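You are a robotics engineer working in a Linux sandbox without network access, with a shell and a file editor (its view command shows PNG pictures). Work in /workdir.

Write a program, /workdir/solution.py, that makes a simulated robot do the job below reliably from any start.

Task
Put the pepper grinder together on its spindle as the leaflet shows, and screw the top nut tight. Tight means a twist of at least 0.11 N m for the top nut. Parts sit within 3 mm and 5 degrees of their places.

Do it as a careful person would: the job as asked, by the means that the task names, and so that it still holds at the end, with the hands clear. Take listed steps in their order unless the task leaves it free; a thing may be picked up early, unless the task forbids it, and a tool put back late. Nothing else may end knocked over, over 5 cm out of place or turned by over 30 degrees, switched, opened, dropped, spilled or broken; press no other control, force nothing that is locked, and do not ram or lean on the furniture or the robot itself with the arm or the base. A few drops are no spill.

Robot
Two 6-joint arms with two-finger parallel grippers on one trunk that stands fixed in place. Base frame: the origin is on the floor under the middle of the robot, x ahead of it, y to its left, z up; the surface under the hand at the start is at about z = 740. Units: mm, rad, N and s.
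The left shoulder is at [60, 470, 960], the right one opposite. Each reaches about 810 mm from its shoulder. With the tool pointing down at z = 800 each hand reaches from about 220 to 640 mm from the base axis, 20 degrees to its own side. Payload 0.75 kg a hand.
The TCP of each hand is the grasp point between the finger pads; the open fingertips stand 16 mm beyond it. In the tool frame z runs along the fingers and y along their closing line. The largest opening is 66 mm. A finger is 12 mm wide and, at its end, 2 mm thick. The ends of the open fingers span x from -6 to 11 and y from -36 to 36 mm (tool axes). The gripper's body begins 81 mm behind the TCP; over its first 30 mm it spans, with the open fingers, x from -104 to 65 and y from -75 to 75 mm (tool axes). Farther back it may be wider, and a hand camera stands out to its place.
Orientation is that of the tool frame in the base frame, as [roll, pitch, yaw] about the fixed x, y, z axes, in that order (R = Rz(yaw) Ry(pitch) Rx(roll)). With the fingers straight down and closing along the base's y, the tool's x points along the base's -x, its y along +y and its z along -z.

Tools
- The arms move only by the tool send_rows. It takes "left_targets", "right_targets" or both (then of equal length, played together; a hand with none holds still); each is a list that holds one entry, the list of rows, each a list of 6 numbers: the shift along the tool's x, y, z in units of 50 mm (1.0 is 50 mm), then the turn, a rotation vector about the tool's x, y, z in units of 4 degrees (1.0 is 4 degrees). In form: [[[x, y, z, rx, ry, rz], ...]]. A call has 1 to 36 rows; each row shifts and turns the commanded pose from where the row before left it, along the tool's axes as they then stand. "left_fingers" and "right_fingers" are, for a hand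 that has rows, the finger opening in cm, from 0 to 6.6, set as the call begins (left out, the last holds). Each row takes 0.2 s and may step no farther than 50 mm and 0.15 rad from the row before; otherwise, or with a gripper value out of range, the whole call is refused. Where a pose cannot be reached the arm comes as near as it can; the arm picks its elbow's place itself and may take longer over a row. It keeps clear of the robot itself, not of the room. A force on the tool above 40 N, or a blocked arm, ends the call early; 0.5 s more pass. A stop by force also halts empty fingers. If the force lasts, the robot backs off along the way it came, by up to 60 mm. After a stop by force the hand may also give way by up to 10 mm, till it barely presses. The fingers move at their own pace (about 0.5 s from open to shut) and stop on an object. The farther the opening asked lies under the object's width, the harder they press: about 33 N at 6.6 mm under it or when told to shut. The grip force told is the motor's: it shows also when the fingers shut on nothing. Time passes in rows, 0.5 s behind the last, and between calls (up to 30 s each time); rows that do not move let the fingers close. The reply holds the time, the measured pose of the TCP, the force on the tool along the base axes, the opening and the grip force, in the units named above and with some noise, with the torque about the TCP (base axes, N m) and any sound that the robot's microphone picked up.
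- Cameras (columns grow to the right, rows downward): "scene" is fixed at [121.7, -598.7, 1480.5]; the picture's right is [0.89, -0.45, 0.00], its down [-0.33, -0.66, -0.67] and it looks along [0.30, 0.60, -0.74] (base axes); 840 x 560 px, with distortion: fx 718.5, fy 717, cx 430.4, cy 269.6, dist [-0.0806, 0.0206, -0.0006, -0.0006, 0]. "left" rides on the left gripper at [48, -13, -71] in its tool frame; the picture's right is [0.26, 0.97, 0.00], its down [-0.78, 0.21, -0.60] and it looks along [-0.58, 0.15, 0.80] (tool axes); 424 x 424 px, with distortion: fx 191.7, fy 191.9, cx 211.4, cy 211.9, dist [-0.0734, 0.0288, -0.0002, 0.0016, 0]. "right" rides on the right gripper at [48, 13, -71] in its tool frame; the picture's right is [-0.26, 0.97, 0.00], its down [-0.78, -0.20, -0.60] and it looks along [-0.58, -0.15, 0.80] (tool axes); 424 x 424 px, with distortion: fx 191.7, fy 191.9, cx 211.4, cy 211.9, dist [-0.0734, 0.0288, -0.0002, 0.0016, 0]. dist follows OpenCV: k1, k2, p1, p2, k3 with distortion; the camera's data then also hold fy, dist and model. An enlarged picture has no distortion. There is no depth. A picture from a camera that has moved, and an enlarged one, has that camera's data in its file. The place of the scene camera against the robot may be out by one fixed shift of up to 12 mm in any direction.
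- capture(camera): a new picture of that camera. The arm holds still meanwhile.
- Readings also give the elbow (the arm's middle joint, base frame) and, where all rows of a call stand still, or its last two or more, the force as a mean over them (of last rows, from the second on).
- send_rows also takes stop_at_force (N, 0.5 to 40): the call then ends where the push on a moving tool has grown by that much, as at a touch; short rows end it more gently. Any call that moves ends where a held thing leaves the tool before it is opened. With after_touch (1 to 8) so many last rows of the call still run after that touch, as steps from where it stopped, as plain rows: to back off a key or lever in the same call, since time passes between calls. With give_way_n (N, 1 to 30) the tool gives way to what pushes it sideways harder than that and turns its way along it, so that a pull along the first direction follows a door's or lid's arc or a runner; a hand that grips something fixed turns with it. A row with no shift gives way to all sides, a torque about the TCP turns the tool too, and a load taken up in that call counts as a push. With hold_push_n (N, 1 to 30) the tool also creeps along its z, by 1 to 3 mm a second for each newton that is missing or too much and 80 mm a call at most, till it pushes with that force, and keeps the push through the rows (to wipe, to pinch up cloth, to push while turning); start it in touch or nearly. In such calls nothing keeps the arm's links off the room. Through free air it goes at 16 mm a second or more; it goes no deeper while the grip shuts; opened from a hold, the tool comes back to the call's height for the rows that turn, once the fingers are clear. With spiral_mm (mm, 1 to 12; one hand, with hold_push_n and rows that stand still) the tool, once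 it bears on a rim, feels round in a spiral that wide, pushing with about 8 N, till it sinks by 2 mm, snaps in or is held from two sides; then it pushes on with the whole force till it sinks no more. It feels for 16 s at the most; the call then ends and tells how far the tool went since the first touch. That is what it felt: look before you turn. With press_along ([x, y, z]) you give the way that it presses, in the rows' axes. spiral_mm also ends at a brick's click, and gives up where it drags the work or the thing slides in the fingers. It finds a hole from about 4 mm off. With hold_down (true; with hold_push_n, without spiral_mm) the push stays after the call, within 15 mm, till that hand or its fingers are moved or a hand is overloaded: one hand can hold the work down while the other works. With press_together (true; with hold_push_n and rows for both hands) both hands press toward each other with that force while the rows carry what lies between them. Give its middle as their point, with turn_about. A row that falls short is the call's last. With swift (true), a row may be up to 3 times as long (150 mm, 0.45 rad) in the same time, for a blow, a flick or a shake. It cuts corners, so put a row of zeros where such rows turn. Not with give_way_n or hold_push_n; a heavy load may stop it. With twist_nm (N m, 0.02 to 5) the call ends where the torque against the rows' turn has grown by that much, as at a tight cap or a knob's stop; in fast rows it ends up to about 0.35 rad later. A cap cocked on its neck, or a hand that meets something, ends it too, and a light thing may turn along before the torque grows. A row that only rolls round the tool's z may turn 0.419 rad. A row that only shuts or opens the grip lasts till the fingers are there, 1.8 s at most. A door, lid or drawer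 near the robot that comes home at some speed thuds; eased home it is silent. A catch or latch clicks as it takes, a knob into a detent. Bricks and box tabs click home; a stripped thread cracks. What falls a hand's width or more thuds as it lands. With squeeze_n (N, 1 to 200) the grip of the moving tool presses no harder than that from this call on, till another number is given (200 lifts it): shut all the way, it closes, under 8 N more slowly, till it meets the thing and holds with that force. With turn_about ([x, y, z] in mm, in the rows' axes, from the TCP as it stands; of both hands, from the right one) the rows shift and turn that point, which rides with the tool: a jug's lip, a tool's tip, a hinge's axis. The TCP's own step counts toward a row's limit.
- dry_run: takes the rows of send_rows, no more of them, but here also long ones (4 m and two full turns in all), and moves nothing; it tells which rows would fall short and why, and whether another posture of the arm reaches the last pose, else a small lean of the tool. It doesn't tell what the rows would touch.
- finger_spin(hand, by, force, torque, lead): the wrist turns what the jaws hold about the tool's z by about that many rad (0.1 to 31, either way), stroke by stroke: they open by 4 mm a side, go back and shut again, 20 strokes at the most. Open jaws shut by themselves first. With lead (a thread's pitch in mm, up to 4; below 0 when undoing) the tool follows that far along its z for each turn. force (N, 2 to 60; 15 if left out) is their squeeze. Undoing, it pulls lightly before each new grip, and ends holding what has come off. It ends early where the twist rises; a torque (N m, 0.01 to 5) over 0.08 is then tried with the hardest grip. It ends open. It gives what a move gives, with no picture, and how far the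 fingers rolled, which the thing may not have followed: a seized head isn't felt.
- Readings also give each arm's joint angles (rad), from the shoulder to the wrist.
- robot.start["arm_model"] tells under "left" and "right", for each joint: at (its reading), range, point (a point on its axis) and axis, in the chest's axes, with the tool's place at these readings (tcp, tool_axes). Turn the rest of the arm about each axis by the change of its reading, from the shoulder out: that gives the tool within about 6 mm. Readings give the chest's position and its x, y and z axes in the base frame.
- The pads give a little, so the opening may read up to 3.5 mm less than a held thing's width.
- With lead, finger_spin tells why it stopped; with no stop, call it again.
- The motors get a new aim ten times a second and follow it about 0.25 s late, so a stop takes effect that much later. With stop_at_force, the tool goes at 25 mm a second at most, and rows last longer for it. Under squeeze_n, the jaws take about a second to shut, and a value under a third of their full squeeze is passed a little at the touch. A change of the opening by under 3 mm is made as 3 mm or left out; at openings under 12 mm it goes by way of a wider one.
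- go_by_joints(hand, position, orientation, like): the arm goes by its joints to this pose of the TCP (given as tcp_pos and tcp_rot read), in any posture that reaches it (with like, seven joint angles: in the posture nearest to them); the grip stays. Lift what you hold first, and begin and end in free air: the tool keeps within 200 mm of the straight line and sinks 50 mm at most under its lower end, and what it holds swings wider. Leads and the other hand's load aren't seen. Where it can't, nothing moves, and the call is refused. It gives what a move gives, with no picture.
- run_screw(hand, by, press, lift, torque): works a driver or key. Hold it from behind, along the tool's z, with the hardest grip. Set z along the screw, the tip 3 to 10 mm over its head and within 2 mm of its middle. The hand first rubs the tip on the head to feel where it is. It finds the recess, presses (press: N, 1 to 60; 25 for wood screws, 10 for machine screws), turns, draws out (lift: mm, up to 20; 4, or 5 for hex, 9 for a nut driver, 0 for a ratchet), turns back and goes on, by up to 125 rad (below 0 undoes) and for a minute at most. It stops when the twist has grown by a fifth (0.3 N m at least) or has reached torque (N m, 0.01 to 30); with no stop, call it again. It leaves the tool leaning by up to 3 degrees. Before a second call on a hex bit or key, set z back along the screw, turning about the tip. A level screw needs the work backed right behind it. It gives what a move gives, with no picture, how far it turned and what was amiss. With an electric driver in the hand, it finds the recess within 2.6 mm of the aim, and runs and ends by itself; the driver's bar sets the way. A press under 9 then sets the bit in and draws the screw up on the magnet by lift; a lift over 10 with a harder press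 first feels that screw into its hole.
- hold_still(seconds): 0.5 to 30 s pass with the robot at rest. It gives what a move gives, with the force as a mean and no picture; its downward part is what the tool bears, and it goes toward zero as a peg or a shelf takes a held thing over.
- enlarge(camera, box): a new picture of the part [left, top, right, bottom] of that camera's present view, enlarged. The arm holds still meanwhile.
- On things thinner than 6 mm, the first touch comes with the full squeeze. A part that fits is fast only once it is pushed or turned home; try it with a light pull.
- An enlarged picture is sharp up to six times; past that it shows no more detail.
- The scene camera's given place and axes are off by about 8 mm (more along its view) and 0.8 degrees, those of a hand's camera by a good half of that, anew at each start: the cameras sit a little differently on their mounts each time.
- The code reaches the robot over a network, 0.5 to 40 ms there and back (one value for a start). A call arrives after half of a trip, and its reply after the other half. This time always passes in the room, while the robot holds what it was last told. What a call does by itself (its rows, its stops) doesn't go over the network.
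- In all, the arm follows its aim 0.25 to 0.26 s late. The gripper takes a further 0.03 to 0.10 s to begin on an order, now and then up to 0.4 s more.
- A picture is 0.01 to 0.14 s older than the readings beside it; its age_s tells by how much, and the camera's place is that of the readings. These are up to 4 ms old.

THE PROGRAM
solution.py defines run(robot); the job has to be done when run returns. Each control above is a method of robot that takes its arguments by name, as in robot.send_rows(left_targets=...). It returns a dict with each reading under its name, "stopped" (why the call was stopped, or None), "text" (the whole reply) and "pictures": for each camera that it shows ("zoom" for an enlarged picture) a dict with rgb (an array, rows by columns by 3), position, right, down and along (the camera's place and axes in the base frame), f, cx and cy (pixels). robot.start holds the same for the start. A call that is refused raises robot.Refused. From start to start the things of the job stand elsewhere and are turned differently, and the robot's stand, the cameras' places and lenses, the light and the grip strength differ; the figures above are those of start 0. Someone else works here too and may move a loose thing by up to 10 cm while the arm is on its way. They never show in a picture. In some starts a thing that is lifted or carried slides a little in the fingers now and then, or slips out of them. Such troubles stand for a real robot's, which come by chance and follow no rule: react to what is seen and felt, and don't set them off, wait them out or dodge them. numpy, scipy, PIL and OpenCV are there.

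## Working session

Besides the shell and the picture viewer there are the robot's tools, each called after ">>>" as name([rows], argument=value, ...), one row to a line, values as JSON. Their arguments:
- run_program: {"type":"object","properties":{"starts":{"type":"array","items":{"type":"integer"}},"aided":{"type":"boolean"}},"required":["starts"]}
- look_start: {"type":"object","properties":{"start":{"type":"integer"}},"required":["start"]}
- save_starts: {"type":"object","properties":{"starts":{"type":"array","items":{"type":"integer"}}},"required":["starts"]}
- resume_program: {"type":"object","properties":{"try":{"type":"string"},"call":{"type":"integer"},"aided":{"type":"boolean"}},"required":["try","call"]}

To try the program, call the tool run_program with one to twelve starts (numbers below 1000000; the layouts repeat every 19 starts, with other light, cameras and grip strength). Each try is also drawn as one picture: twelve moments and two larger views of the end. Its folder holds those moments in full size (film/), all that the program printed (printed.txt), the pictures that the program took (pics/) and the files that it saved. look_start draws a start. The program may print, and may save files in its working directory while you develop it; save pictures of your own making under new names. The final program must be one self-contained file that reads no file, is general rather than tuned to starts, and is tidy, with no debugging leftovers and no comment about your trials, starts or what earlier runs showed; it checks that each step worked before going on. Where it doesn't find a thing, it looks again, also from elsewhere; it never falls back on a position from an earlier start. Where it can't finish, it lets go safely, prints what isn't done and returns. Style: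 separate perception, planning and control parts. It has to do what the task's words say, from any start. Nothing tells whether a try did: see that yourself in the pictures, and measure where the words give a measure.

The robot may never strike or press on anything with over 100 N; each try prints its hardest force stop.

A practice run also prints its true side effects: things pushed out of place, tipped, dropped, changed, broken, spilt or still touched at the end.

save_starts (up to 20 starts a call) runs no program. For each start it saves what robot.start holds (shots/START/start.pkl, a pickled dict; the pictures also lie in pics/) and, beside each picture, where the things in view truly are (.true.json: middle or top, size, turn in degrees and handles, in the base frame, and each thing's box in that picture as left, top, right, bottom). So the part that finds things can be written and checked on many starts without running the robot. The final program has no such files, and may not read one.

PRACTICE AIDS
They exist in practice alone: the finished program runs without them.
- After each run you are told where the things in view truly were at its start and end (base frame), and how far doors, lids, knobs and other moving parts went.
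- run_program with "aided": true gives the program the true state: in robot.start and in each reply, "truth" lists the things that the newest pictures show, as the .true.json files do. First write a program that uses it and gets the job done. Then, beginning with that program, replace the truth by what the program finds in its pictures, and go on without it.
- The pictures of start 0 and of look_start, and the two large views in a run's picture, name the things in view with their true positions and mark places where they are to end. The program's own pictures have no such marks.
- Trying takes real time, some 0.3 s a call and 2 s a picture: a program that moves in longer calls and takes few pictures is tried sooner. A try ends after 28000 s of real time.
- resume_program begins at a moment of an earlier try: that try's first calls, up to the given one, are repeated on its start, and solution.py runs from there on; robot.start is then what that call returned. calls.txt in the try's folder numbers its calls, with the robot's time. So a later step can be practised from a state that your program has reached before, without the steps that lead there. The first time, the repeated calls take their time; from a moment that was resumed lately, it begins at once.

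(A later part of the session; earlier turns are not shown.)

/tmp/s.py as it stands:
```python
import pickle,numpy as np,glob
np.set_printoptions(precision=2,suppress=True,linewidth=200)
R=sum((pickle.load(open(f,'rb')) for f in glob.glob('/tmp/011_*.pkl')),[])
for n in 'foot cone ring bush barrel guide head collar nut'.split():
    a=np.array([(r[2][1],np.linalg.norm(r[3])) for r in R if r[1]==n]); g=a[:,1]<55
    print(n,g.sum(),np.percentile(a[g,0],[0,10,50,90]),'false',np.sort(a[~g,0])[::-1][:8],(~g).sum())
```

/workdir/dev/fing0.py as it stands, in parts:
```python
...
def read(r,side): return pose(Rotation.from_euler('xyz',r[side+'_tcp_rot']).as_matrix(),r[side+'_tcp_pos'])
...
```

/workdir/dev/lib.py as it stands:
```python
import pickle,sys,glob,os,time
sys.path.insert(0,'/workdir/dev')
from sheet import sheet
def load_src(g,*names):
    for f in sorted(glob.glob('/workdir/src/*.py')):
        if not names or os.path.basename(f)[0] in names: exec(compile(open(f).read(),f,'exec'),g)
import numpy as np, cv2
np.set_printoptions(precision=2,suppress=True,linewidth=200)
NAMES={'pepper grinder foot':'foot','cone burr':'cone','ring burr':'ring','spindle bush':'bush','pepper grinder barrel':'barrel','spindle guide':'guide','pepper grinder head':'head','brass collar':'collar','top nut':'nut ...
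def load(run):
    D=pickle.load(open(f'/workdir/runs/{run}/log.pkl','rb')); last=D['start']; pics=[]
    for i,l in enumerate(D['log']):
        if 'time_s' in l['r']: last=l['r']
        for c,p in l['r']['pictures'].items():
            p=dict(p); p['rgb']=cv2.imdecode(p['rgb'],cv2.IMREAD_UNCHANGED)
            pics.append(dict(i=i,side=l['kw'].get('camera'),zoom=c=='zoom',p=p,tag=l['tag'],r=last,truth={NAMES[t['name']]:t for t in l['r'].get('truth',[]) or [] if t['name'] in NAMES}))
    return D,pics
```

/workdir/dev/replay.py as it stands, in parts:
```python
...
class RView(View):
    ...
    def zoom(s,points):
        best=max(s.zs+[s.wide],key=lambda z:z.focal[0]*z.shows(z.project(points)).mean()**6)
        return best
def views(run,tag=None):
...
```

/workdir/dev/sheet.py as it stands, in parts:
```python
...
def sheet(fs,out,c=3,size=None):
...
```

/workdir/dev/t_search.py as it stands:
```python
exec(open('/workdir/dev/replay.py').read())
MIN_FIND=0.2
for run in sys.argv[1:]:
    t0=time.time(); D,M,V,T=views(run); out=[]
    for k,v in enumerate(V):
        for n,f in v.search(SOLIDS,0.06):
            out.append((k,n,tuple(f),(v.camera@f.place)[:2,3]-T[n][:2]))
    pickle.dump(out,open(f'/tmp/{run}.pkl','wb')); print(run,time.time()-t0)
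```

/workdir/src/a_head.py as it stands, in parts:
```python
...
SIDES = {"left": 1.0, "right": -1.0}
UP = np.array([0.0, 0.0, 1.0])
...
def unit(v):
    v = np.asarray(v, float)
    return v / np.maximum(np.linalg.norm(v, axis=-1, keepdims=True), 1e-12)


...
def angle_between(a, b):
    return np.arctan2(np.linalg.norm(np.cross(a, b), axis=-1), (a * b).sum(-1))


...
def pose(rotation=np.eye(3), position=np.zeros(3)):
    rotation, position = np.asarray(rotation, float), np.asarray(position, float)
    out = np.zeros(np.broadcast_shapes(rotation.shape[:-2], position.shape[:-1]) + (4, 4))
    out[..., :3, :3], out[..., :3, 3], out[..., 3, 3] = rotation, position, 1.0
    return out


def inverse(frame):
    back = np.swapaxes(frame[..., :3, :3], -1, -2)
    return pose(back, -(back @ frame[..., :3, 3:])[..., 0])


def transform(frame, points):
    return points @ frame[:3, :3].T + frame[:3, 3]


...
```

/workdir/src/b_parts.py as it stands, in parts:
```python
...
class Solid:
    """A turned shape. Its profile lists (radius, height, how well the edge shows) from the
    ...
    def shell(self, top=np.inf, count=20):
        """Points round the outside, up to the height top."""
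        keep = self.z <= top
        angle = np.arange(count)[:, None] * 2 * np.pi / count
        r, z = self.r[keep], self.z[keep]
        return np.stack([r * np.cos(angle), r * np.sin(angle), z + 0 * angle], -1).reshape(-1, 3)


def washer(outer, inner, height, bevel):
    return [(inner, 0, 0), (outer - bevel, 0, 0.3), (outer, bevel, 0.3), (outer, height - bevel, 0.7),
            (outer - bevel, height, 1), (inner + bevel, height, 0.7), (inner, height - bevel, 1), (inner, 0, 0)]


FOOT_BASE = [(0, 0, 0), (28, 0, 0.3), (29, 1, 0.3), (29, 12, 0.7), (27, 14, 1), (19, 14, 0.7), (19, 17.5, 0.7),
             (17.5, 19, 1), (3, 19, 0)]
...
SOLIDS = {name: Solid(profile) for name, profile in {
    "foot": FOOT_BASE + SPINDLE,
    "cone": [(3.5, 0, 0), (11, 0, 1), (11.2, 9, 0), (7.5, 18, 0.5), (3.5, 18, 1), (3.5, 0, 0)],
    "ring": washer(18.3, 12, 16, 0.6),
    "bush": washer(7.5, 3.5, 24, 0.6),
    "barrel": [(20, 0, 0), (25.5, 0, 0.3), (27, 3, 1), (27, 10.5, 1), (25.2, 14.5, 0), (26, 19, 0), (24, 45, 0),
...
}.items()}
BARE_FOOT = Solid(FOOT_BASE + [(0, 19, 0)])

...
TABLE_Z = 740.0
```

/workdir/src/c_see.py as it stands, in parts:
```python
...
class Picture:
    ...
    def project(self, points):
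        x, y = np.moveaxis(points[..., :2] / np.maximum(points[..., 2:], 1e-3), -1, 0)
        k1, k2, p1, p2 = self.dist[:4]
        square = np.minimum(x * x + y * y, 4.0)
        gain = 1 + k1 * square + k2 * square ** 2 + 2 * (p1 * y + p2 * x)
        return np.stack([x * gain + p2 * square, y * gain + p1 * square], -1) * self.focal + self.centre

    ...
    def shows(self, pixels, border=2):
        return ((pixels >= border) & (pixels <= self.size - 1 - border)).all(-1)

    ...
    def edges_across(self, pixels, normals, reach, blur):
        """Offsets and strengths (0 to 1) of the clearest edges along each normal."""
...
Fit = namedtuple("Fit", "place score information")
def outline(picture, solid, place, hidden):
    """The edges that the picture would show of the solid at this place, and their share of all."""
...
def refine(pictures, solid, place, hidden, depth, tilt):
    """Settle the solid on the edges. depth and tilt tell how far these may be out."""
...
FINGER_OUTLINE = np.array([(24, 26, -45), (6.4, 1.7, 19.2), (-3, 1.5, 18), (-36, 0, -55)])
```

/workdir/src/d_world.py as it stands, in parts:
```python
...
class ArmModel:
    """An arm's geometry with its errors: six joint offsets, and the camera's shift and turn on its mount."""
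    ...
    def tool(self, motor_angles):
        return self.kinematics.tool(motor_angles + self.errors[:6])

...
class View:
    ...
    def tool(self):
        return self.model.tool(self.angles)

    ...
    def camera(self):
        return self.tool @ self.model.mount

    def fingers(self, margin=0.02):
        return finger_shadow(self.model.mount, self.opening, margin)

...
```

```bash
cd /workdir; cat >> src/d_world.py <<'E'

Sighting = namedtuple("Sighting", "side angles mark height point")


class Calibration:
    """Finds both arms' errors from sightings of marks: parts that stand still on the table."""

    def __init__(self, start):
        self.models = {side: ArmModel(start, side) for side in SIDES}
        self.marks, self.sightings = [], []

    def add_mark(self, position):
        self.marks.append(np.array(position[:2]))
        return len(self.marks) - 1

    def add(self, view, mark, place, height):
        """Note that the point at this height on the axis of place (in the camera's frame) stands over the mark."""
        self.sightings.append(Sighting(view.side, view.angles, mark, height, transform(place, height * UP)))

    def misses(self, marks):
        """By how many standard deviations each sighting is out, in the camera's frame."""
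        sides, angles, index, heights, seen = (np.array(column) for column in zip(*self.sightings))
        points = np.c_[marks[index], TABLE_Z + heights, np.ones(len(index))]
        expected = np.zeros_like(seen)
        for side, model in self.models.items():
            own = sides == side
            expected[own] = (inverse(model.tool(angles[own]) @ model.mount) @ points[own, :, None])[:, :3, 0]
        ranges = np.linalg.norm(expected, axis=1, keepdims=True)
        across = (unit(expected) - unit(seen)) * ranges / (0.2 + 0.001 * ranges)
        along = (ranges - np.linalg.norm(seen, axis=1, keepdims=True)) / (1.0 + 0.02 * ranges)
        return np.c_[across, along]

    def solve(self, tolerances=(1.5,)):
        """Fit errors and marks; sightings that are out by much more than the tolerance count for little."""
        def unpack(values):
            for model, errors in zip(self.models.values(), values[:24].reshape(2, 12)):
                model.errors = errors * ArmModel.SPREAD
            return values[24:].reshape(-1, 2)

        def residuals(values, weights):
            return np.r_[(self.misses(unpack(values)) * weights).ravel(), values[:24], (values[24:] - before) / 100]

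        before = np.ravel(self.marks)
        values = np.r_[np.ravel([model.errors / ArmModel.SPREAD for model in self.models.values()]), before]
        for tolerance in np.repeat(tolerances, 2):
            out = np.linalg.norm(self.misses(unpack(values)), axis=1, keepdims=True)
            weights = 1.5 / tolerance / np.sqrt(1 + (out / tolerance) ** 2)
            values = least_squares(residuals, values, args=(weights,), max_nfev=4, method="trf", x_scale="jac").x
        self.marks = list(unpack(values))
E
cat > dev/t_ba.py <<'E'
exec(open('/workdir/dev/replay.py').read())
for run in sys.argv[1:]:
    D,M,V,T=views(run); R=pickle.load(open(f'/tmp/{run}.pkl','rb')); C=Calibration(D['start']); C.models=M
    R=[(k,n,Fit(*f)) for k,n,f,_ in R if f[1]>.3 and np.linalg.norm(_)<55]; t0=time.time()
    for n in SOLIDS:
        S=[(V[k],f) for k,nn,f in R if nn==n]; m=C.add_mark(np.median([(v.camera@f.place)[:2,3] for v,f in S],0))
        for v,f in S: C.add(v,m,f.place,19 if n=='foot' else SOLIDS[n].height)
    C.solve((60,20,6,1.5)); mi=C.misses(np.array(C.marks))
    print(run,len(mi),'%.1fs'%(time.time()-t0),'across',np.percentile(np.linalg.norm(mi[:,:3],axis=1),[50,90,100]),'along',np.percentile(mi[:,3],[10,50,90]))
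    print('   ',(np.array(C.marks)-[T[n][:2] for n in SOLIDS]).T.round(1).tolist())
    for s in SIDES: e=M[s].errors; print('   ',np.degrees(e[:6]),e[6:9],np.degrees(e[9:]))
    pickle.dump(({s:M[s].errors for s in SIDES},dict(zip(SOLIDS,C.marks))),open(f'runs/{run}/ba.pkl','wb'))
E
python3 dev/t_ba.py 011_start1{0,1,2,4,6,7}
```

```text
011_start10 83 0.4s across [0.42 0.9  1.34] along [-0.33  0.    0.31]
    [[0.2, 2.2, 4.4, 1.5, -1.4, 4.8, 3.1, 3.9, 2.4], [3.0, 3.4, 2.6, 4.2, 3.8, 3.4, 4.2, 2.9, 2.6]]
    [ 1.11 -0.14  0.07 -1.04  1.47  0.97] [ 1.18 -1.7  -5.31] [-0.52 -0.19  0.02]
    [ 0.99  0.1  -0.26 -1.42 -1.71  0.38] [-1.67 -0.86  1.35] [-0.36 -0.22  0.01]
011_start11 86 0.4s across [0.49 1.16 3.35] along [-0.24 -0.05  0.87]
    [[0.5, 1.4, -1.9, 1.5, 2.5, 0.3, 2.7, 1.4, 1.1], [-5.3, -5.0, -3.4, -5.9, -6.4, -5.5, -6.8, -6.5, -5.3]]
    [ 0.49  0.53 -0.5  -2.87 -1.16  0.02] [ 1.2  -0.77  0.18] [-0.04 -0.01  0.  ]
    [-1.   -0.04 -0.14  1.03  1.93  1.36] [ 1.39  1.21 -3.46] [-0.33 -0.32  0.01]
011_start12 55 0.4s across [0.62 1.55 2.96] along [-0.44  0.05  0.61]
    [[-3.7, -8.8, -4.4, -5.1, -1.2, -8.7, -4.8, -6.6, -6.5], [-4.4, -4.0, -4.8, -4.6, -3.2, -6.0, -6.1, -5.5, -4.8]]
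    [-0.5   0.38 -0.19 -0.65 -0.6  -5.78] [ 1.68 -6.27 -9.26] [-0.18  0.08 -0.03]
    [ 0.25  0.41  0.5  -2.94  1.43  3.18] [1.01 2.99 0.55] [-0.12  0.04  0.02]
011_start14 60 0.4s across [0.4  0.96 1.42] along [-0.22 -0.05  0.56]
    [[-2.8, -1.1, -3.8, -1.0, -0.0, -4.1, -1.7, -5.0, -2.3], [-3.1, -3.8, -1.6, -1.4, -3.1, -2.5, -2.0, -2.1, -1.0]]
    [-1.04  0.4  -0.08  1.64 -0.87 -1.08] [ 3.26 -4.27 -1.03] [0.   0.17 0.01]
    [-0.9  -0.16  0.19  0.96  1.72 -1.35] [ 0.86  2.96 -4.75] [-0.05 -0.03 -0.03]
011_start16 81 0.4s across [0.52 1.09 2.14] along [-0.28  0.02  0.42]
    [[-1.3, 2.9, 1.1, 0.3, -0.7, 4.2, 2.2, 3.1, 3.1], [2.9, 4.1, 5.9, 4.2, 3.9, 4.7, 3.0, 5.5, 3.2]]
    [ 1.34 -0.03  0.75 -1.54 -0.4  -0.46] [ 5.14 -2.22 -0.27] [-0.1  -0.08  0.  ]
    [ 0.49  0.08 -0.33  0.45 -1.23 -1.34] [-3.42 -4.64 -0.32] [0.07 0.26 0.01]
011_start17 70 0.4s across [0.39 1.44 2.48] along [-0.23  0.06  1.03]
    [[0.1, 1.2, 2.4, -1.4, -1.5, 1.1, -1.7, 0.0, 3.2], [2.7, 3.1, 4.4, 3.5, 3.6, 4.9, 2.6, 4.3, 4.9]]
    [ 0.03  0.2  -0.06  1.92  0.78 -0.6 ] [-0.75  5.56  2.05] [-0.11 -0.15 -0.04]
    [ 0.41  0.03 -0.07  0.46 -1.75 -1.52] [-1.13  3.24  5.6 ] [-0.24 -0.54 -0.03]
```

```bash
cd /workdir; cat > dev/prof.py <<'E'
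exec(open('/workdir/dev/replay.py').read())
def collect(runs):
    out={n:[] for n in SOLIDS}
    for run in runs:
        D,M,V,T=views(run); E,marks=pickle.load(open(f'runs/{run}/ba.pkl','rb'))
        for s in SIDES: M[s].errors=E[s]
        for v in V:
            for n,so in SOLIDS.items():
                so=BARE_FOOT if n=='foot' else so
                pl=inverse(v.camera)@pose(np.eye(3),[*marks[n],740]); pts=transform(pl,so.shell())
                if pts[:,2].min()<30: continue
                z=v.zoom(pts)
                if z is v.wide or not z.shows(z.project(pts)).all() or v.fingers()(pts).any(): continue
                out[n].append((z,pl,z.focal[0]/np.linalg.norm(pl[:3,3])))
    return out
def crop(z,so,pl,size=330):
    u=z.project(transform(pl,so.shell())); m=(u.min(0)+u.max(0))/2; h=np.ptp(u,axis=0).max()/2+8; k=size/2/h
    im=cv2.warpAffine(z.rgb.astype(np.uint8),np.array([[k,0,size/2-k*m[0]],[0,k,size/2-k*m[1]]]),(size,size),flags=cv2.INTER_CUBIC)
    for a,b in (outline(z,so,pl,lambda p:np.zeros(len(p),bool)).pixels-m)*k+size/2: cv2.circle(im,(int(a*16),int(b*16)),12,(0,255,0),-1,cv2.LINE_AA,4)
    return im
if __name__=='__main__':
    O=collect(['011_start10','011_start11','011_start16']); ims=[]
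    for n in sys.argv[1:]:
        so=BARE_FOOT if n=='foot' else SOLIDS[n]
        L=sorted(O[n],key=lambda o:-o[2]*np.sin(angle_between(-o[1][:3,3],o[1][:3,2]))**1.5)[:5]
        ims+=[crop(z,so,pl) for z,pl,_ in L]
    sheet(ims,'view/a.png',5)
E
python3 dev/prof.py barrel head nut cone
```

```text
(no output)
```

View /workdir/view/a.png

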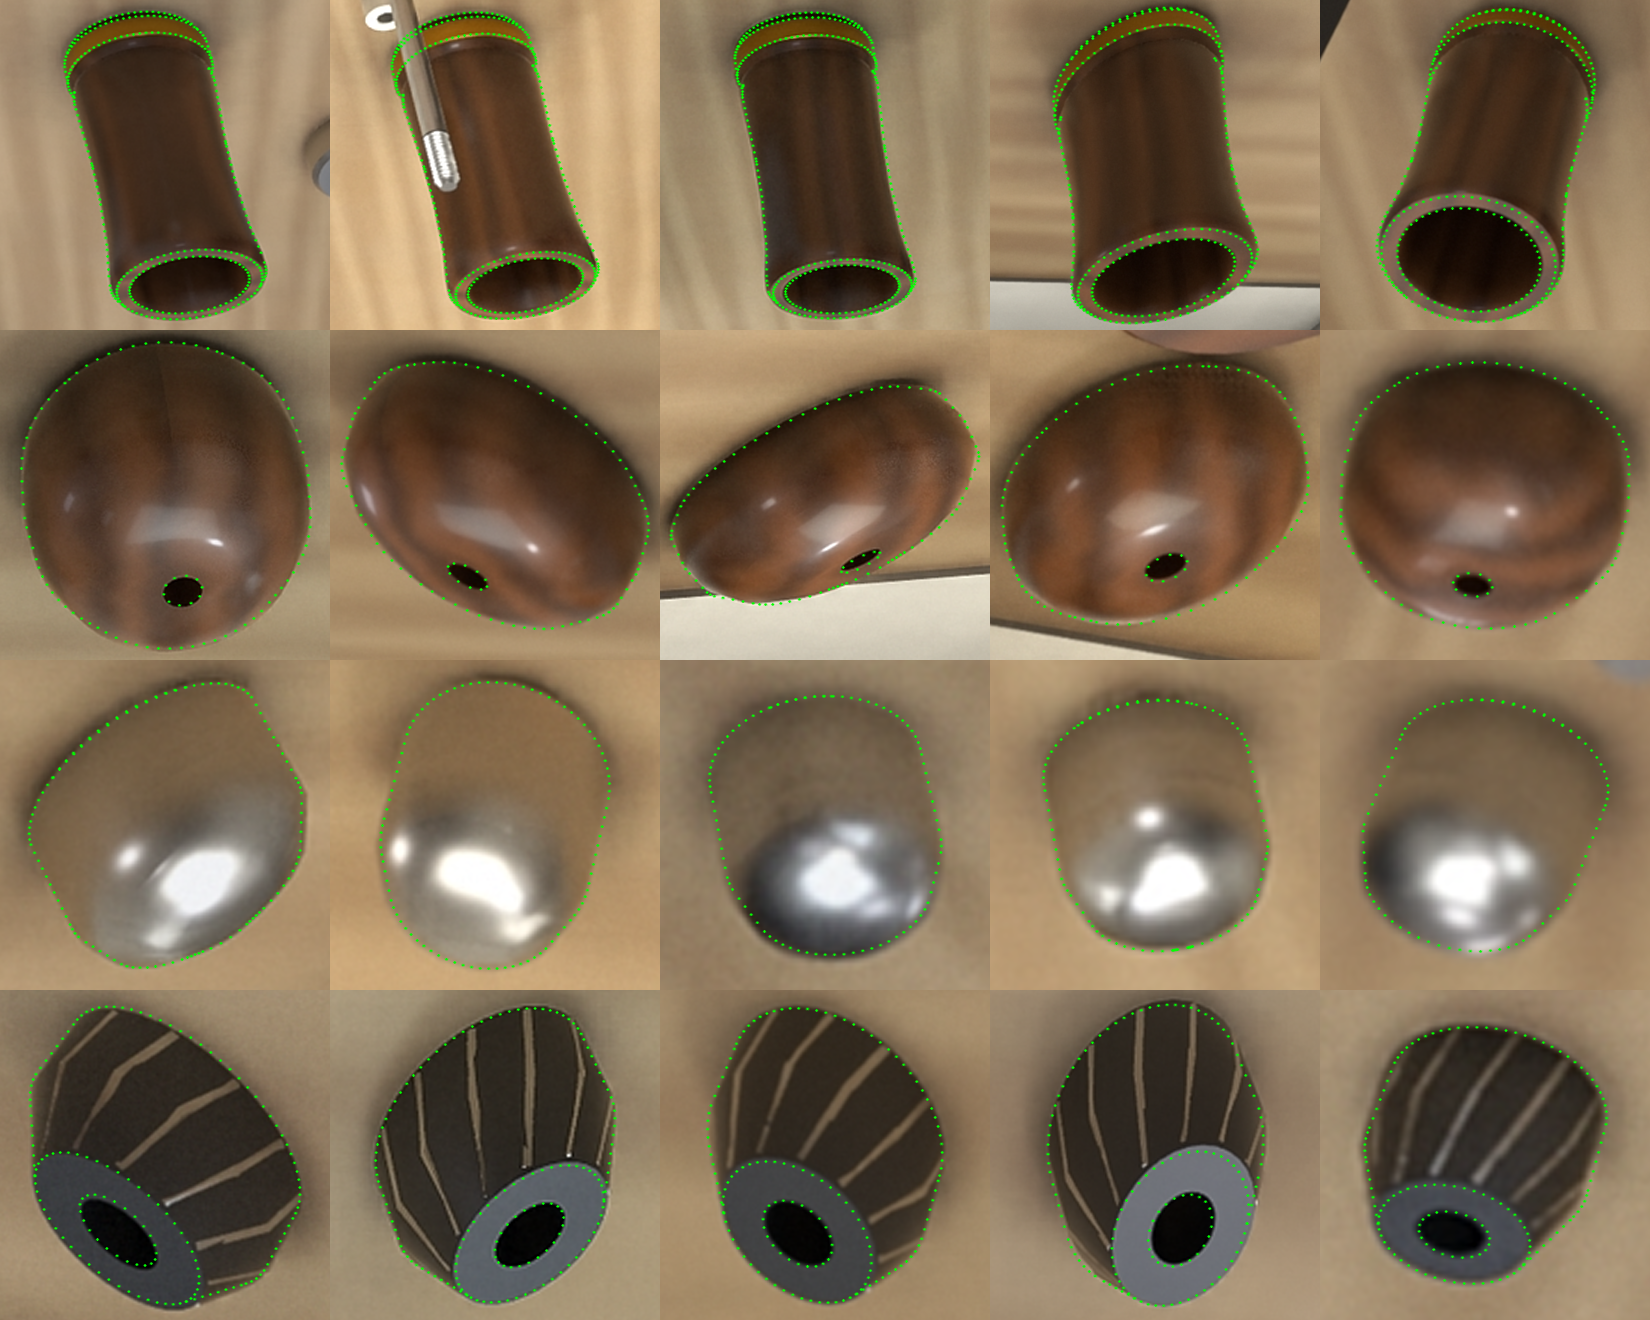

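```bash
cd /workdir; cat > dev/prof2.py <<'E'
exec(open('/workdir/dev/prof.py').read().split("if __name__")[0])
NO=lambda p:np.zeros(len(p),bool)
def improve(prof,L,rounds=6,free_depth=0.3):
    prof=np.array(prof,float); p0=prof.copy(); n=len(prof); L=[[o[0],o[1].copy(),o[3] if len(o)>3 else NO] for o in L]
    for it in range(rounds):
        so=Solid(prof); H=np.zeros((2*n,2*n)); g=np.zeros(2*n); sc=[]
        for o in L:
            z,pl,hid=o; f=refine([z],so,pl,hid,free_depth,.003); pl=f.place; sc.append(f.score)
            s=outline(z,so,pl,hid); k=z.focal[0]/np.linalg.norm(pl[:3,3])
            if len(s.points)<10: continue
            off,st=z.edges_across(s.pixels,s.normals,1.5*k,.8); w=max(.6,k*(.5 if it<2 else .3 if it<4 else .15))
            m=st**2*np.exp(-.5*(off/w)**2); r=(m*off).sum(1)/(m.sum(1)+1e-9); W=m.max(1)*np.maximum(s.weights,.5)/w**2
            sl=((z.project(s.points[:,None]+.01*np.eye(3))-s.pixels[:,None])*s.normals[:,None]).sum(-1)/.01
            q=transform(inverse(pl),s.points); rz=np.c_[np.hypot(q[:,0],q[:,1]),q[:,2]]; a=prof[:-1,:2]; d=np.diff(prof[:,:2],axis=0)
            t=np.clip(((rz[:,None]-a)*d).sum(-1)/(d*d).sum(-1),0,1); i=np.linalg.norm(a+t[...,None]*d-rz[:,None],axis=-1).argmin(1); t=t[np.arange(len(i)),i]
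            dr=(sl*(unit(q*[1,1,0])@pl[:3,:3].T)).sum(1); dz=sl@pl[:3,2]; J=np.zeros((len(i),2*n)); ar=np.arange(len(i))
            for j,tt in ((i,1-t),(i+1,t)): J[ar,2*j]+=tt*dr; J[ar,2*j+1]+=tt*dz
            sight=unit(pl[:3,3]); B=sl; A=(B.T*W)@B+np.outer(sight,sight)/free_depth**2*4+np.eye(3)*4; C=(J.T*W)@B
            H+=(J.T*W)@J-C@np.linalg.solve(A,C.T); g+=J.T@(W*r)-C@np.linalg.solve(A,B.T@(W*r))
        pr=np.full((n,2),30.); pr[(p0[:,1]==0)|(p0[:,1]==p0[:,1].max()),1]=1e9; pr[p0[:,0]==0,0]=1e9; pr=pr.ravel()
        prof[:,:2]+=np.linalg.solve(H+np.diag(pr),g-pr*(prof-p0)[:,:2].ravel()*.3).reshape(-1,2)
        if p0[0,0]==p0[-1,0] and p0[0,0]>0: prof[0,0]=prof[-1,0]=prof[-2,0]
        if it in(0,rounds-1): print('  score',np.percentile(sc,[10,50,90]))
    return prof
def show(prof): return '['+', '.join('(%g, %g, %g)'%tuple(np.round(p,2)+0) for p in prof)+']'
if __name__=='__main__':
    O=collect(['011_start1%d'%i for i in (0,1,2,4,6,7)])
    P={n:np.c_[s.r,s.z,s.crease] for n,s in SOLIDS.items()}; P['foot']=np.c_[BARE_FOOT.r,BARE_FOOT.z,BARE_FOOT.crease]
    P['head']=[(3.5,0,0),(23,0,0),(25.8,3,0),(26.3,8,0),(26.3,14,0),(25.3,20,0),(22.8,24.3,0),(19.3,27.5,0),(14,30.3,0),(9,32,0),(3.5,32,1),(3.5,0,0)]
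    P['nut']=[(0,0,0),(9.5,0,.3),(10.3,.8,.3),(10.3,7,0),(10.3,12,0),(9.7,15,0),(8.3,17.5,0),(6.4,19.2,0),(4,20,0),(0,20,0)]
    for n in sys.argv[1:]:
        L=sorted(O[n],key=lambda o:-o[2])[:40]; print(n,len(L)); print(show(improve(P[n],L)))
E
export OMP_NUM_THREADS=1; python3 dev/prof2.py foot cone ring bush barrel > /tmp/a.txt & python3 dev/prof2.py guide head collar nut; wait; cat /tmp/a.txt
```

```text
guide 40
  score [0.51 0.84 0.91]
  score [0.7  0.87 0.93]
[(3.47, 0, 0), (17.17, 0, 0), (19.69, 2.33, 0), (19.5, 7, 0), (24.4, 6.95, 1), (24.42, 15, 0.5), (3.47, 15, 1), (3.47, 0, 0)]
head 40
  score [0.31 0.4  0.48]
  score [0.5  0.67 0.81]
[(3.45, 0, 0), (22.68, 0, 0), (25.45, 2.89, 0), (25.84, 8.4, 0), (25.92, 14.05, 0), (25.52, 17.99, 0), (22.23, 24.7, 0), (19.16, 27.48, 0), (14, 30.3, 0), (9, 32, 0), (3.45, 32, 1), (3.45, 0, 0)]
collar 40
  score [0.69 0.76 0.84]
  score [0.67 0.73 0.78]
[(3.84, 0, 0), (9.41, 0, 0.3), (9.88, 0.35, 0.3), (9.96, 7.24, 0.7), (9.38, 8, 1), (4.1, 8, 0.7), (3.84, 6.8, 1), (3.84, 0, 0)]
nut 40
  score [0.32 0.45 0.59]
  score [0.34 0.52 0.7 ]
[(0, 0, 0), (9.24, 0, 0.3), (10.39, 0.89, 0.3), (10.4, 7, 0), (10.4, 12.37, 0), (9.6, 15.15, 0), (8.93, 16.77, 0), (6.18, 18.95, 0), (4, 20, 0), (0, 20, 0)]
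foot 40
  score [0.6  0.71 0.75]
  score [0.61 0.74 0.78]
[(0, 0, 0), (27.66, 0, 0.3), (28.87, 1.07, 0.3), (28.9, 12.04, 0.7), (26.95, 14.04, 1), (18.9, 13.9, 0.7), (18.95, 17.53, 0.7), (17.51, 19, 1), (3, 19, 0), (0, 19, 0)]
cone 40
  score [0.47 0.6  0.68]
  score [0.77 0.81 0.87]
[(3.45, 0, 0), (11.12, 0, 1), (11.14, 9.01, 0), (7.78, 18, 0.5), (3.45, 18, 1), (3.45, 0, 0)]
ring 40
  score [0.5  0.64 0.7 ]
  score [0.55 0.65 0.72]
[(12.4, 0, 0), (17.7, 0, 0.3), (18.34, 0.52, 0.3), (17.94, 14.69, 0.7), (17.77, 16, 1), (12.67, 16, 0.7), (12.4, 14.8, 1), (12.4, 0, 0)]
bush 40
  score [0.49 0.61 0.72]
  score [0.71 0.79 0.82]
[(3.48, 0, 0), (6.38, 0, 0.3), (7.48, 1.24, 0.3), (7.48, 23.99, 0.7), (7.48, 24, 1), (3.47, 24, 0.7), (3.48, 23.99, 1), (3.48, 0, 0)]
barrel 30
  score [0.34 0.45 0.7 ]
  score [0.68 0.74 0.85]
[(20.29, 0, 0), (25.76, 0, 0.3), (27.2, 3.35, 1), (27.19, 11.61, 1), (25.97, 14.54, 0), (26.31, 17.6, 0), (24.08, 44.47, 0), (23.67, 60.09, 0), (24.36, 77.62, 0), (25.93, 89.84, 0), (26.02, 92.73, 0), (24.91, 95, 0.5), (20.29, 95, 1), (20.29, 0, 0)]
```

```bash
cd /workdir; python3 - <<'E'
s=open('src/b_parts.py').read()
i=s.index('def washer'); j=s.index('BARE_FOOT =')
s=s[:i]+'''FOOT_BASE = [(0, 0, 0), (27.7, 0, 0.3), (28.9, 1.1, 0.3), (28.9, 12, 0.7), (26.95, 14, 1), (18.9, 14, 0.7),
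             (18.95, 17.5, 0.7), (17.5, 19, 1), (3, 19, 0)]
SPINDLE = [(3, 154, 0), (3, 165, 0.3), (1.8, 167, 1), (0, 167, 0)]
SOLIDS = {name: Solid(profile) for name, profile in {
    "foot": FOOT_BASE + SPINDLE,
    "cone": [(3.47, 0, 0), (11.12, 0, 1), (11.14, 9, 0), (7.78, 18, 0.7), (3.47, 18, 1), (3.47, 0, 0)],
    "ring": [(12.4, 0, 0), (17.7, 0, 0.3), (18.3, 0.5, 0.3), (18.2, 15, 0.3), (17.77, 16, 1), (12.67, 16, 1),
             (12.4, 15, 0.3), (12.4, 0, 0)],
    "bush": [(3.47, 0, 0), (6.4, 0, 0.3), (7.48, 1.2, 0.3), (7.48, 24, 1), (3.47, 24, 1), (3.47, 0, 0)],
    "barrel": [(20.3, 0, 0), (25.76, 0, 0.3), (27.2, 3.35, 1), (27.2, 11.6, 1), (26, 14.5, 0), (26.3, 17.6, 0),
               (24.1, 44.5, 0), (23.7, 60, 0), (24.36, 77.6, 0), (25.93, 89.8, 0), (26, 92.7, 0), (24.9, 95, 0.5),
               (20.3, 95, 1), (20.3, 0, 0)],
    "guide": [(3.47, 0, 0), (17.2, 0, 0), (19.6, 2.3, 0), (19.6, 7, 0), (24.42, 7, 1), (24.42, 15, 0.5),
              (3.47, 15, 1), (3.47, 0, 0)],
    "head": [(3.47, 0, 0), (22.7, 0, 0), (25.45, 2.9, 0), (25.85, 8.4, 0), (25.9, 14, 0), (25.5, 18, 0),
             (22.2, 24.7, 0), (19.2, 27.5, 0), (14, 30.3, 0), (9, 32, 0), (3.47, 32, 1), (3.47, 0, 0)],
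    "collar": [(3.84, 0, 0), (9.4, 0, 0.3), (9.95, 0.5, 0.3), (9.95, 7.3, 0.3), (9.4, 8, 1), (4.1, 8, 1),
               (3.84, 7, 0.3), (3.84, 0, 0)],
    "nut": [(0, 0, 0), (9.25, 0, 0.3), (10.4, 0.9, 0.3), (10.4, 12.4, 0), (9.6, 15.15, 0), (8.9, 16.8, 0),
            (6.2, 18.95, 0), (4, 20, 0), (0, 20, 0)],
}.items()}
'''+s[j:]
open('src/b_parts.py','w').write(s)
E
export OMP_NUM_THREADS=1; python3 dev/prof.py ring collar bush foot; python3 dev/t_search.py 011_start1{0,1,2} >/dev/null & python3 dev/t_search.py 011_start1{4,6,7} > /dev/null; wait; python3 /tmp/s.py;  python3 dev/t_ba.py 011_start1{0,1,2,4,6,7} | grep across
```

```text
foot 53 [0.47 0.62 0.75 0.79] false [] 0
cone 36 [0.58 0.69 0.82 0.88] false [0.25] 1
ring 49 [0.48 0.58 0.7  0.76] false [] 0
bush 54 [0.29 0.64 0.75 0.81] false [0.53 0.47 0.45 0.44 0.39 0.38 0.37 0.37] 24
barrel 39 [0.37 0.51 0.64 0.81] false [] 0
guide 67 [0.41 0.77 0.88 0.93] false [] 0
head 47 [0.31 0.46 0.64 0.8 ] false [0.49 0.41 0.37 0.32 0.3  0.3  0.3  0.29] 17
collar 55 [0.3  0.64 0.77 0.84] false [] 0
nut 41 [0.26 0.3  0.44 0.68] false [0.74 0.7  0.7  0.65 0.62 0.61 0.46 0.42] 31
011_start10 83 0.4s across [0.43 0.91 1.3 ] along [-0.15  0.05  0.17]
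011_start11 86 0.5s across [0.52 1.29 7.08] along [-0.17  0.03  0.95]
011_start12 55 0.4s across [0.58 1.54 2.91] along [-0.21  0.03  0.46]
011_start14 60 0.5s across [0.36 0.82 1.48] along [-0.07  0.02  0.17]
011_start16 84 0.4s across [0.6  1.05 1.87] along [-0.12  0.02  0.17]
011_start17 68 0.4s across [0.36 1.01 2.45] along [-0.08  0.02  0.28]
```

View /workdir/view/a.png

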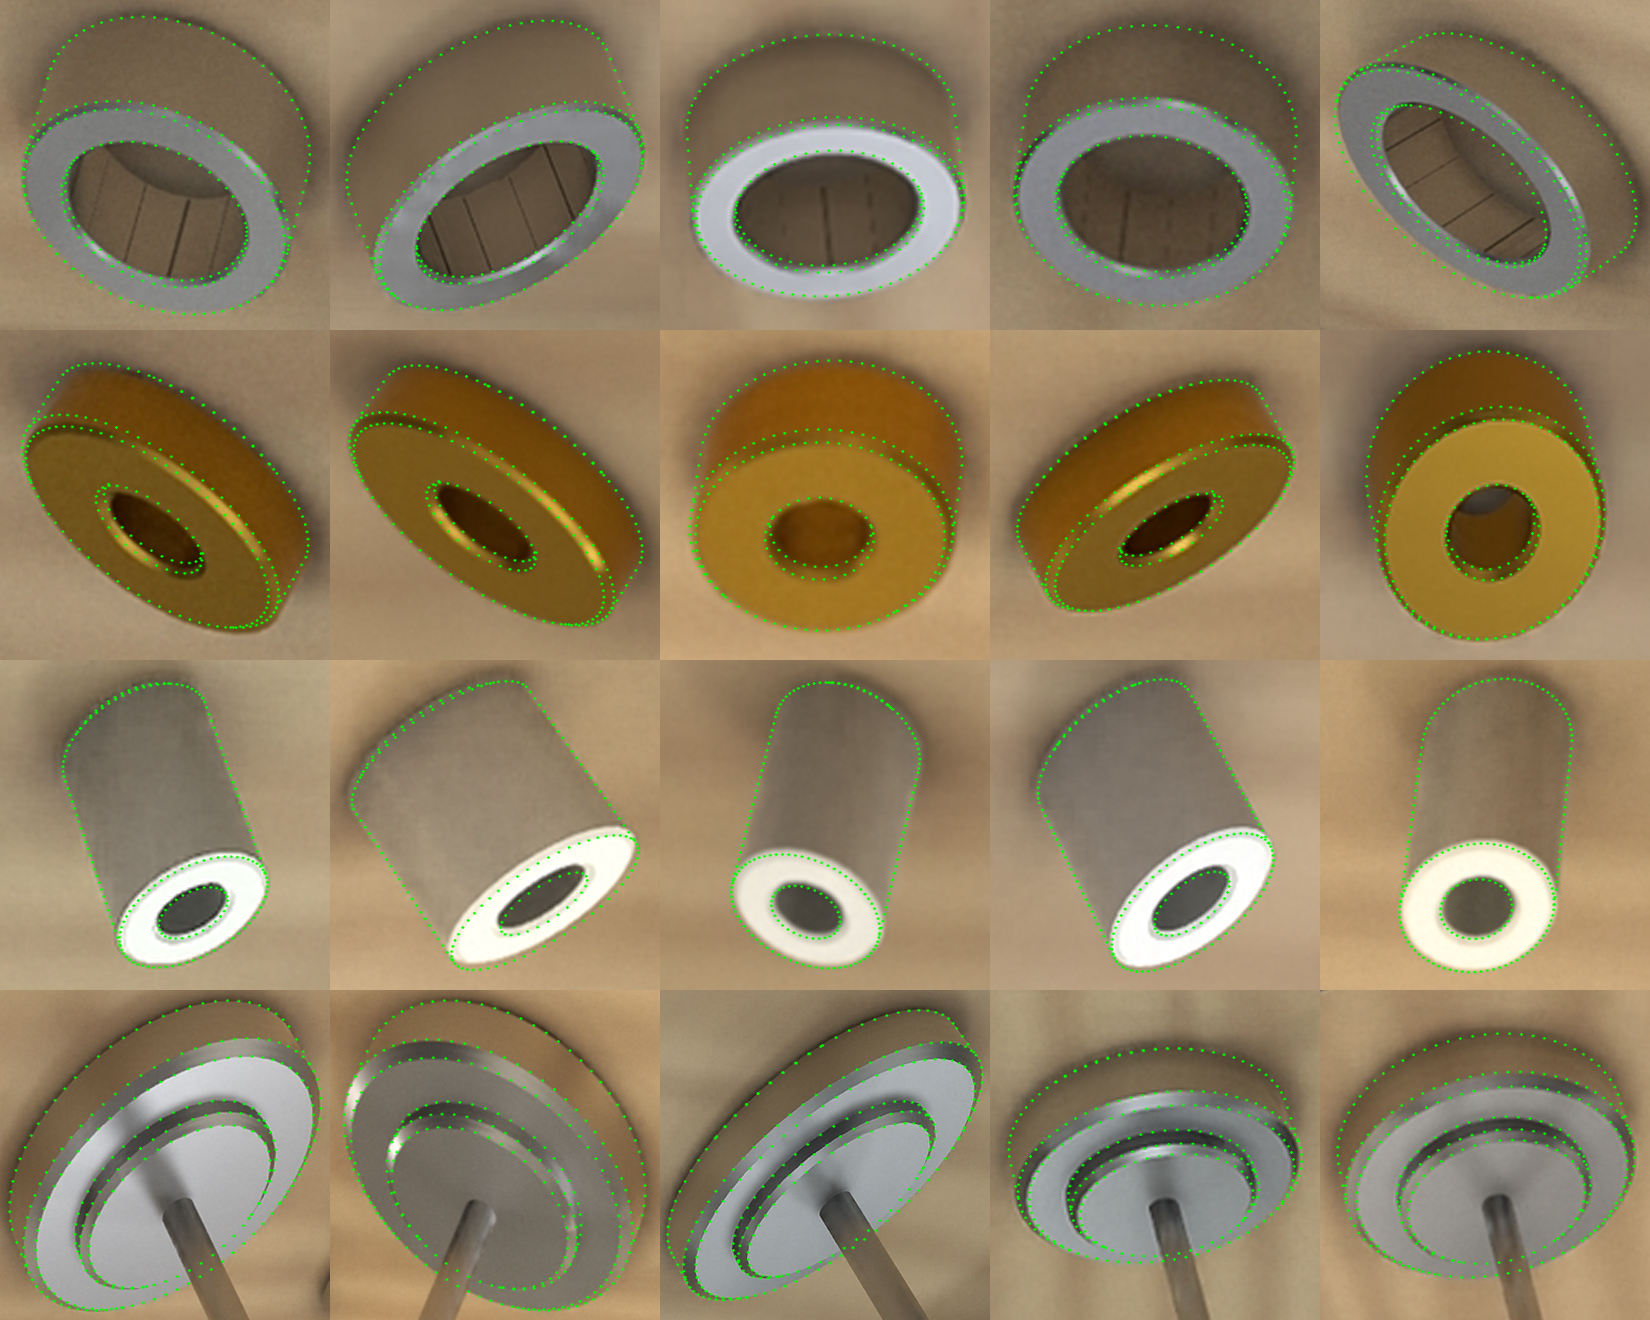

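```bash
cd /workdir; cat > dev/fing1.py <<'E'
exec(open('/workdir/dev/replay.py').read())
A=[]
for run in ['011_start1%d'%i for i in (0,1,2,4,6,7)]:
    D,M,V,T=views(run); E,marks=pickle.load(open(f'runs/{run}/ba.pkl','rb'))
    for s in SIDES: M[s].errors=E[s]; A.append((run,s,M[s].mount,[v.wide for v in V if v.side==s],[v.opening for v in V if v.side==s]))
def pts(F,shift,mount,op):
    P=[];T=[]
    for side in(-1,1):
        c=transform(inverse(mount),(F+[0,op/2,0])*[1,side,1]+shift)
        for a,b,t in((c[1],c[0],np.linspace(.03,.5,12)),(c[1],c[2],np.linspace(.25,.75,6)),(c[2],c[3],np.linspace(.03,.5,12))):
            P.append(a+t[:,None]*(b-a)); T.append(np.tile(unit(b-a),(len(t),1)))
    return np.vstack(P),np.vstack(T)
F=FINGER_OUTLINE.copy(); S=np.zeros((len(A),3))
for w in (4,3,2,1.5,1,.7,.7):
    obs=[]
    for (run,s,m,pics,ops),sh in zip(A,S):
        P,T=pts(F,sh,m,66); z=pics[0]; u=z.project(P); n=unit(z.project(P+.05*T)-u)[:,::-1]*[1,-1]; num=den=0
        for p in pics:
            off,st=p.edges_across(u,n,3*w,.6); k=st**3*np.exp(-.5*(off/w)**2); num=num+(k*off).sum(1); den=den+k.sum(1)
        obs.append((u+n*(num/(den+1e-9))[:,None],n,np.sqrt(den/8)))
    def f(x):
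        Fx=x[:12].reshape(4,3); Sx=x[12:].reshape(-1,3)
        r=[((a[3][0].project(pts(Fx,sh,a[2],66)[0])-u)*n).sum(1)*k/.3 for a,sh,(u,n,k) in zip(A,Sx,obs)]
        return np.r_[np.ravel(r),Sx.ravel()/2,(Fx-FINGER_OUTLINE).ravel()/10]
    R=least_squares(f,np.r_[F.ravel(),S.ravel()],loss='soft_l1',max_nfev=8); F=R.x[:12].reshape(4,3); S=R.x[12:].reshape(-1,3)
print(F,np.median(np.abs(R.fun))*.3)
for a,s in zip(A,S): print(a[0],a[1],s)
ims=[]
for (run,s,m,pics,ops),sh in list(zip(A,S))[:4]:
    im=cv2.resize(np.mean([p.rgb for p in pics],0).astype(np.uint8),None,fx=3,fy=3,interpolation=cv2.INTER_CUBIC)
    for u,v in (pics[0].project(pts(F,sh,m,66)[0])+.5)*3-.5: cv2.circle(im,(int(u*16),int(v*16)),20,(0,255,0),-1,cv2.LINE_AA,4)
    ims.append(im[400:900,250:1050])
sheet(ims,'view/a.png',2)
E
python3 dev/fing1.py
```

```text
[[ 20.01  28.32 -44.56]
 [  7.17   1.18  18.84]
 [ -2.97   0.77  17.72]
 [-29.17   7.8  -56.43]] 0.0909321564897253
011_start10 left [-0.41  0.16  0.93]
011_start10 right [0.76 0.29 1.56]
011_start11 left [ 1.11  0.16 -1.86]
011_start11 right [ 0.46 -0.76  1.05]
011_start12 left [-0.07 -0.52 -1.76]
011_start12 right [-1.78 -0.78 -1.21]
011_start14 left [-0.52 -0.52 -0.85]
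011_start14 right [ 0.66 -0.34  1.04]
011_start16 left [ 0.58  0.23 -2.06]
011_start16 right [-1.63 -0.02  0.62]
011_start17 left [ 0.74 -1.17  0.16]
011_start17 right [-0.34  0.51  1.49]
```

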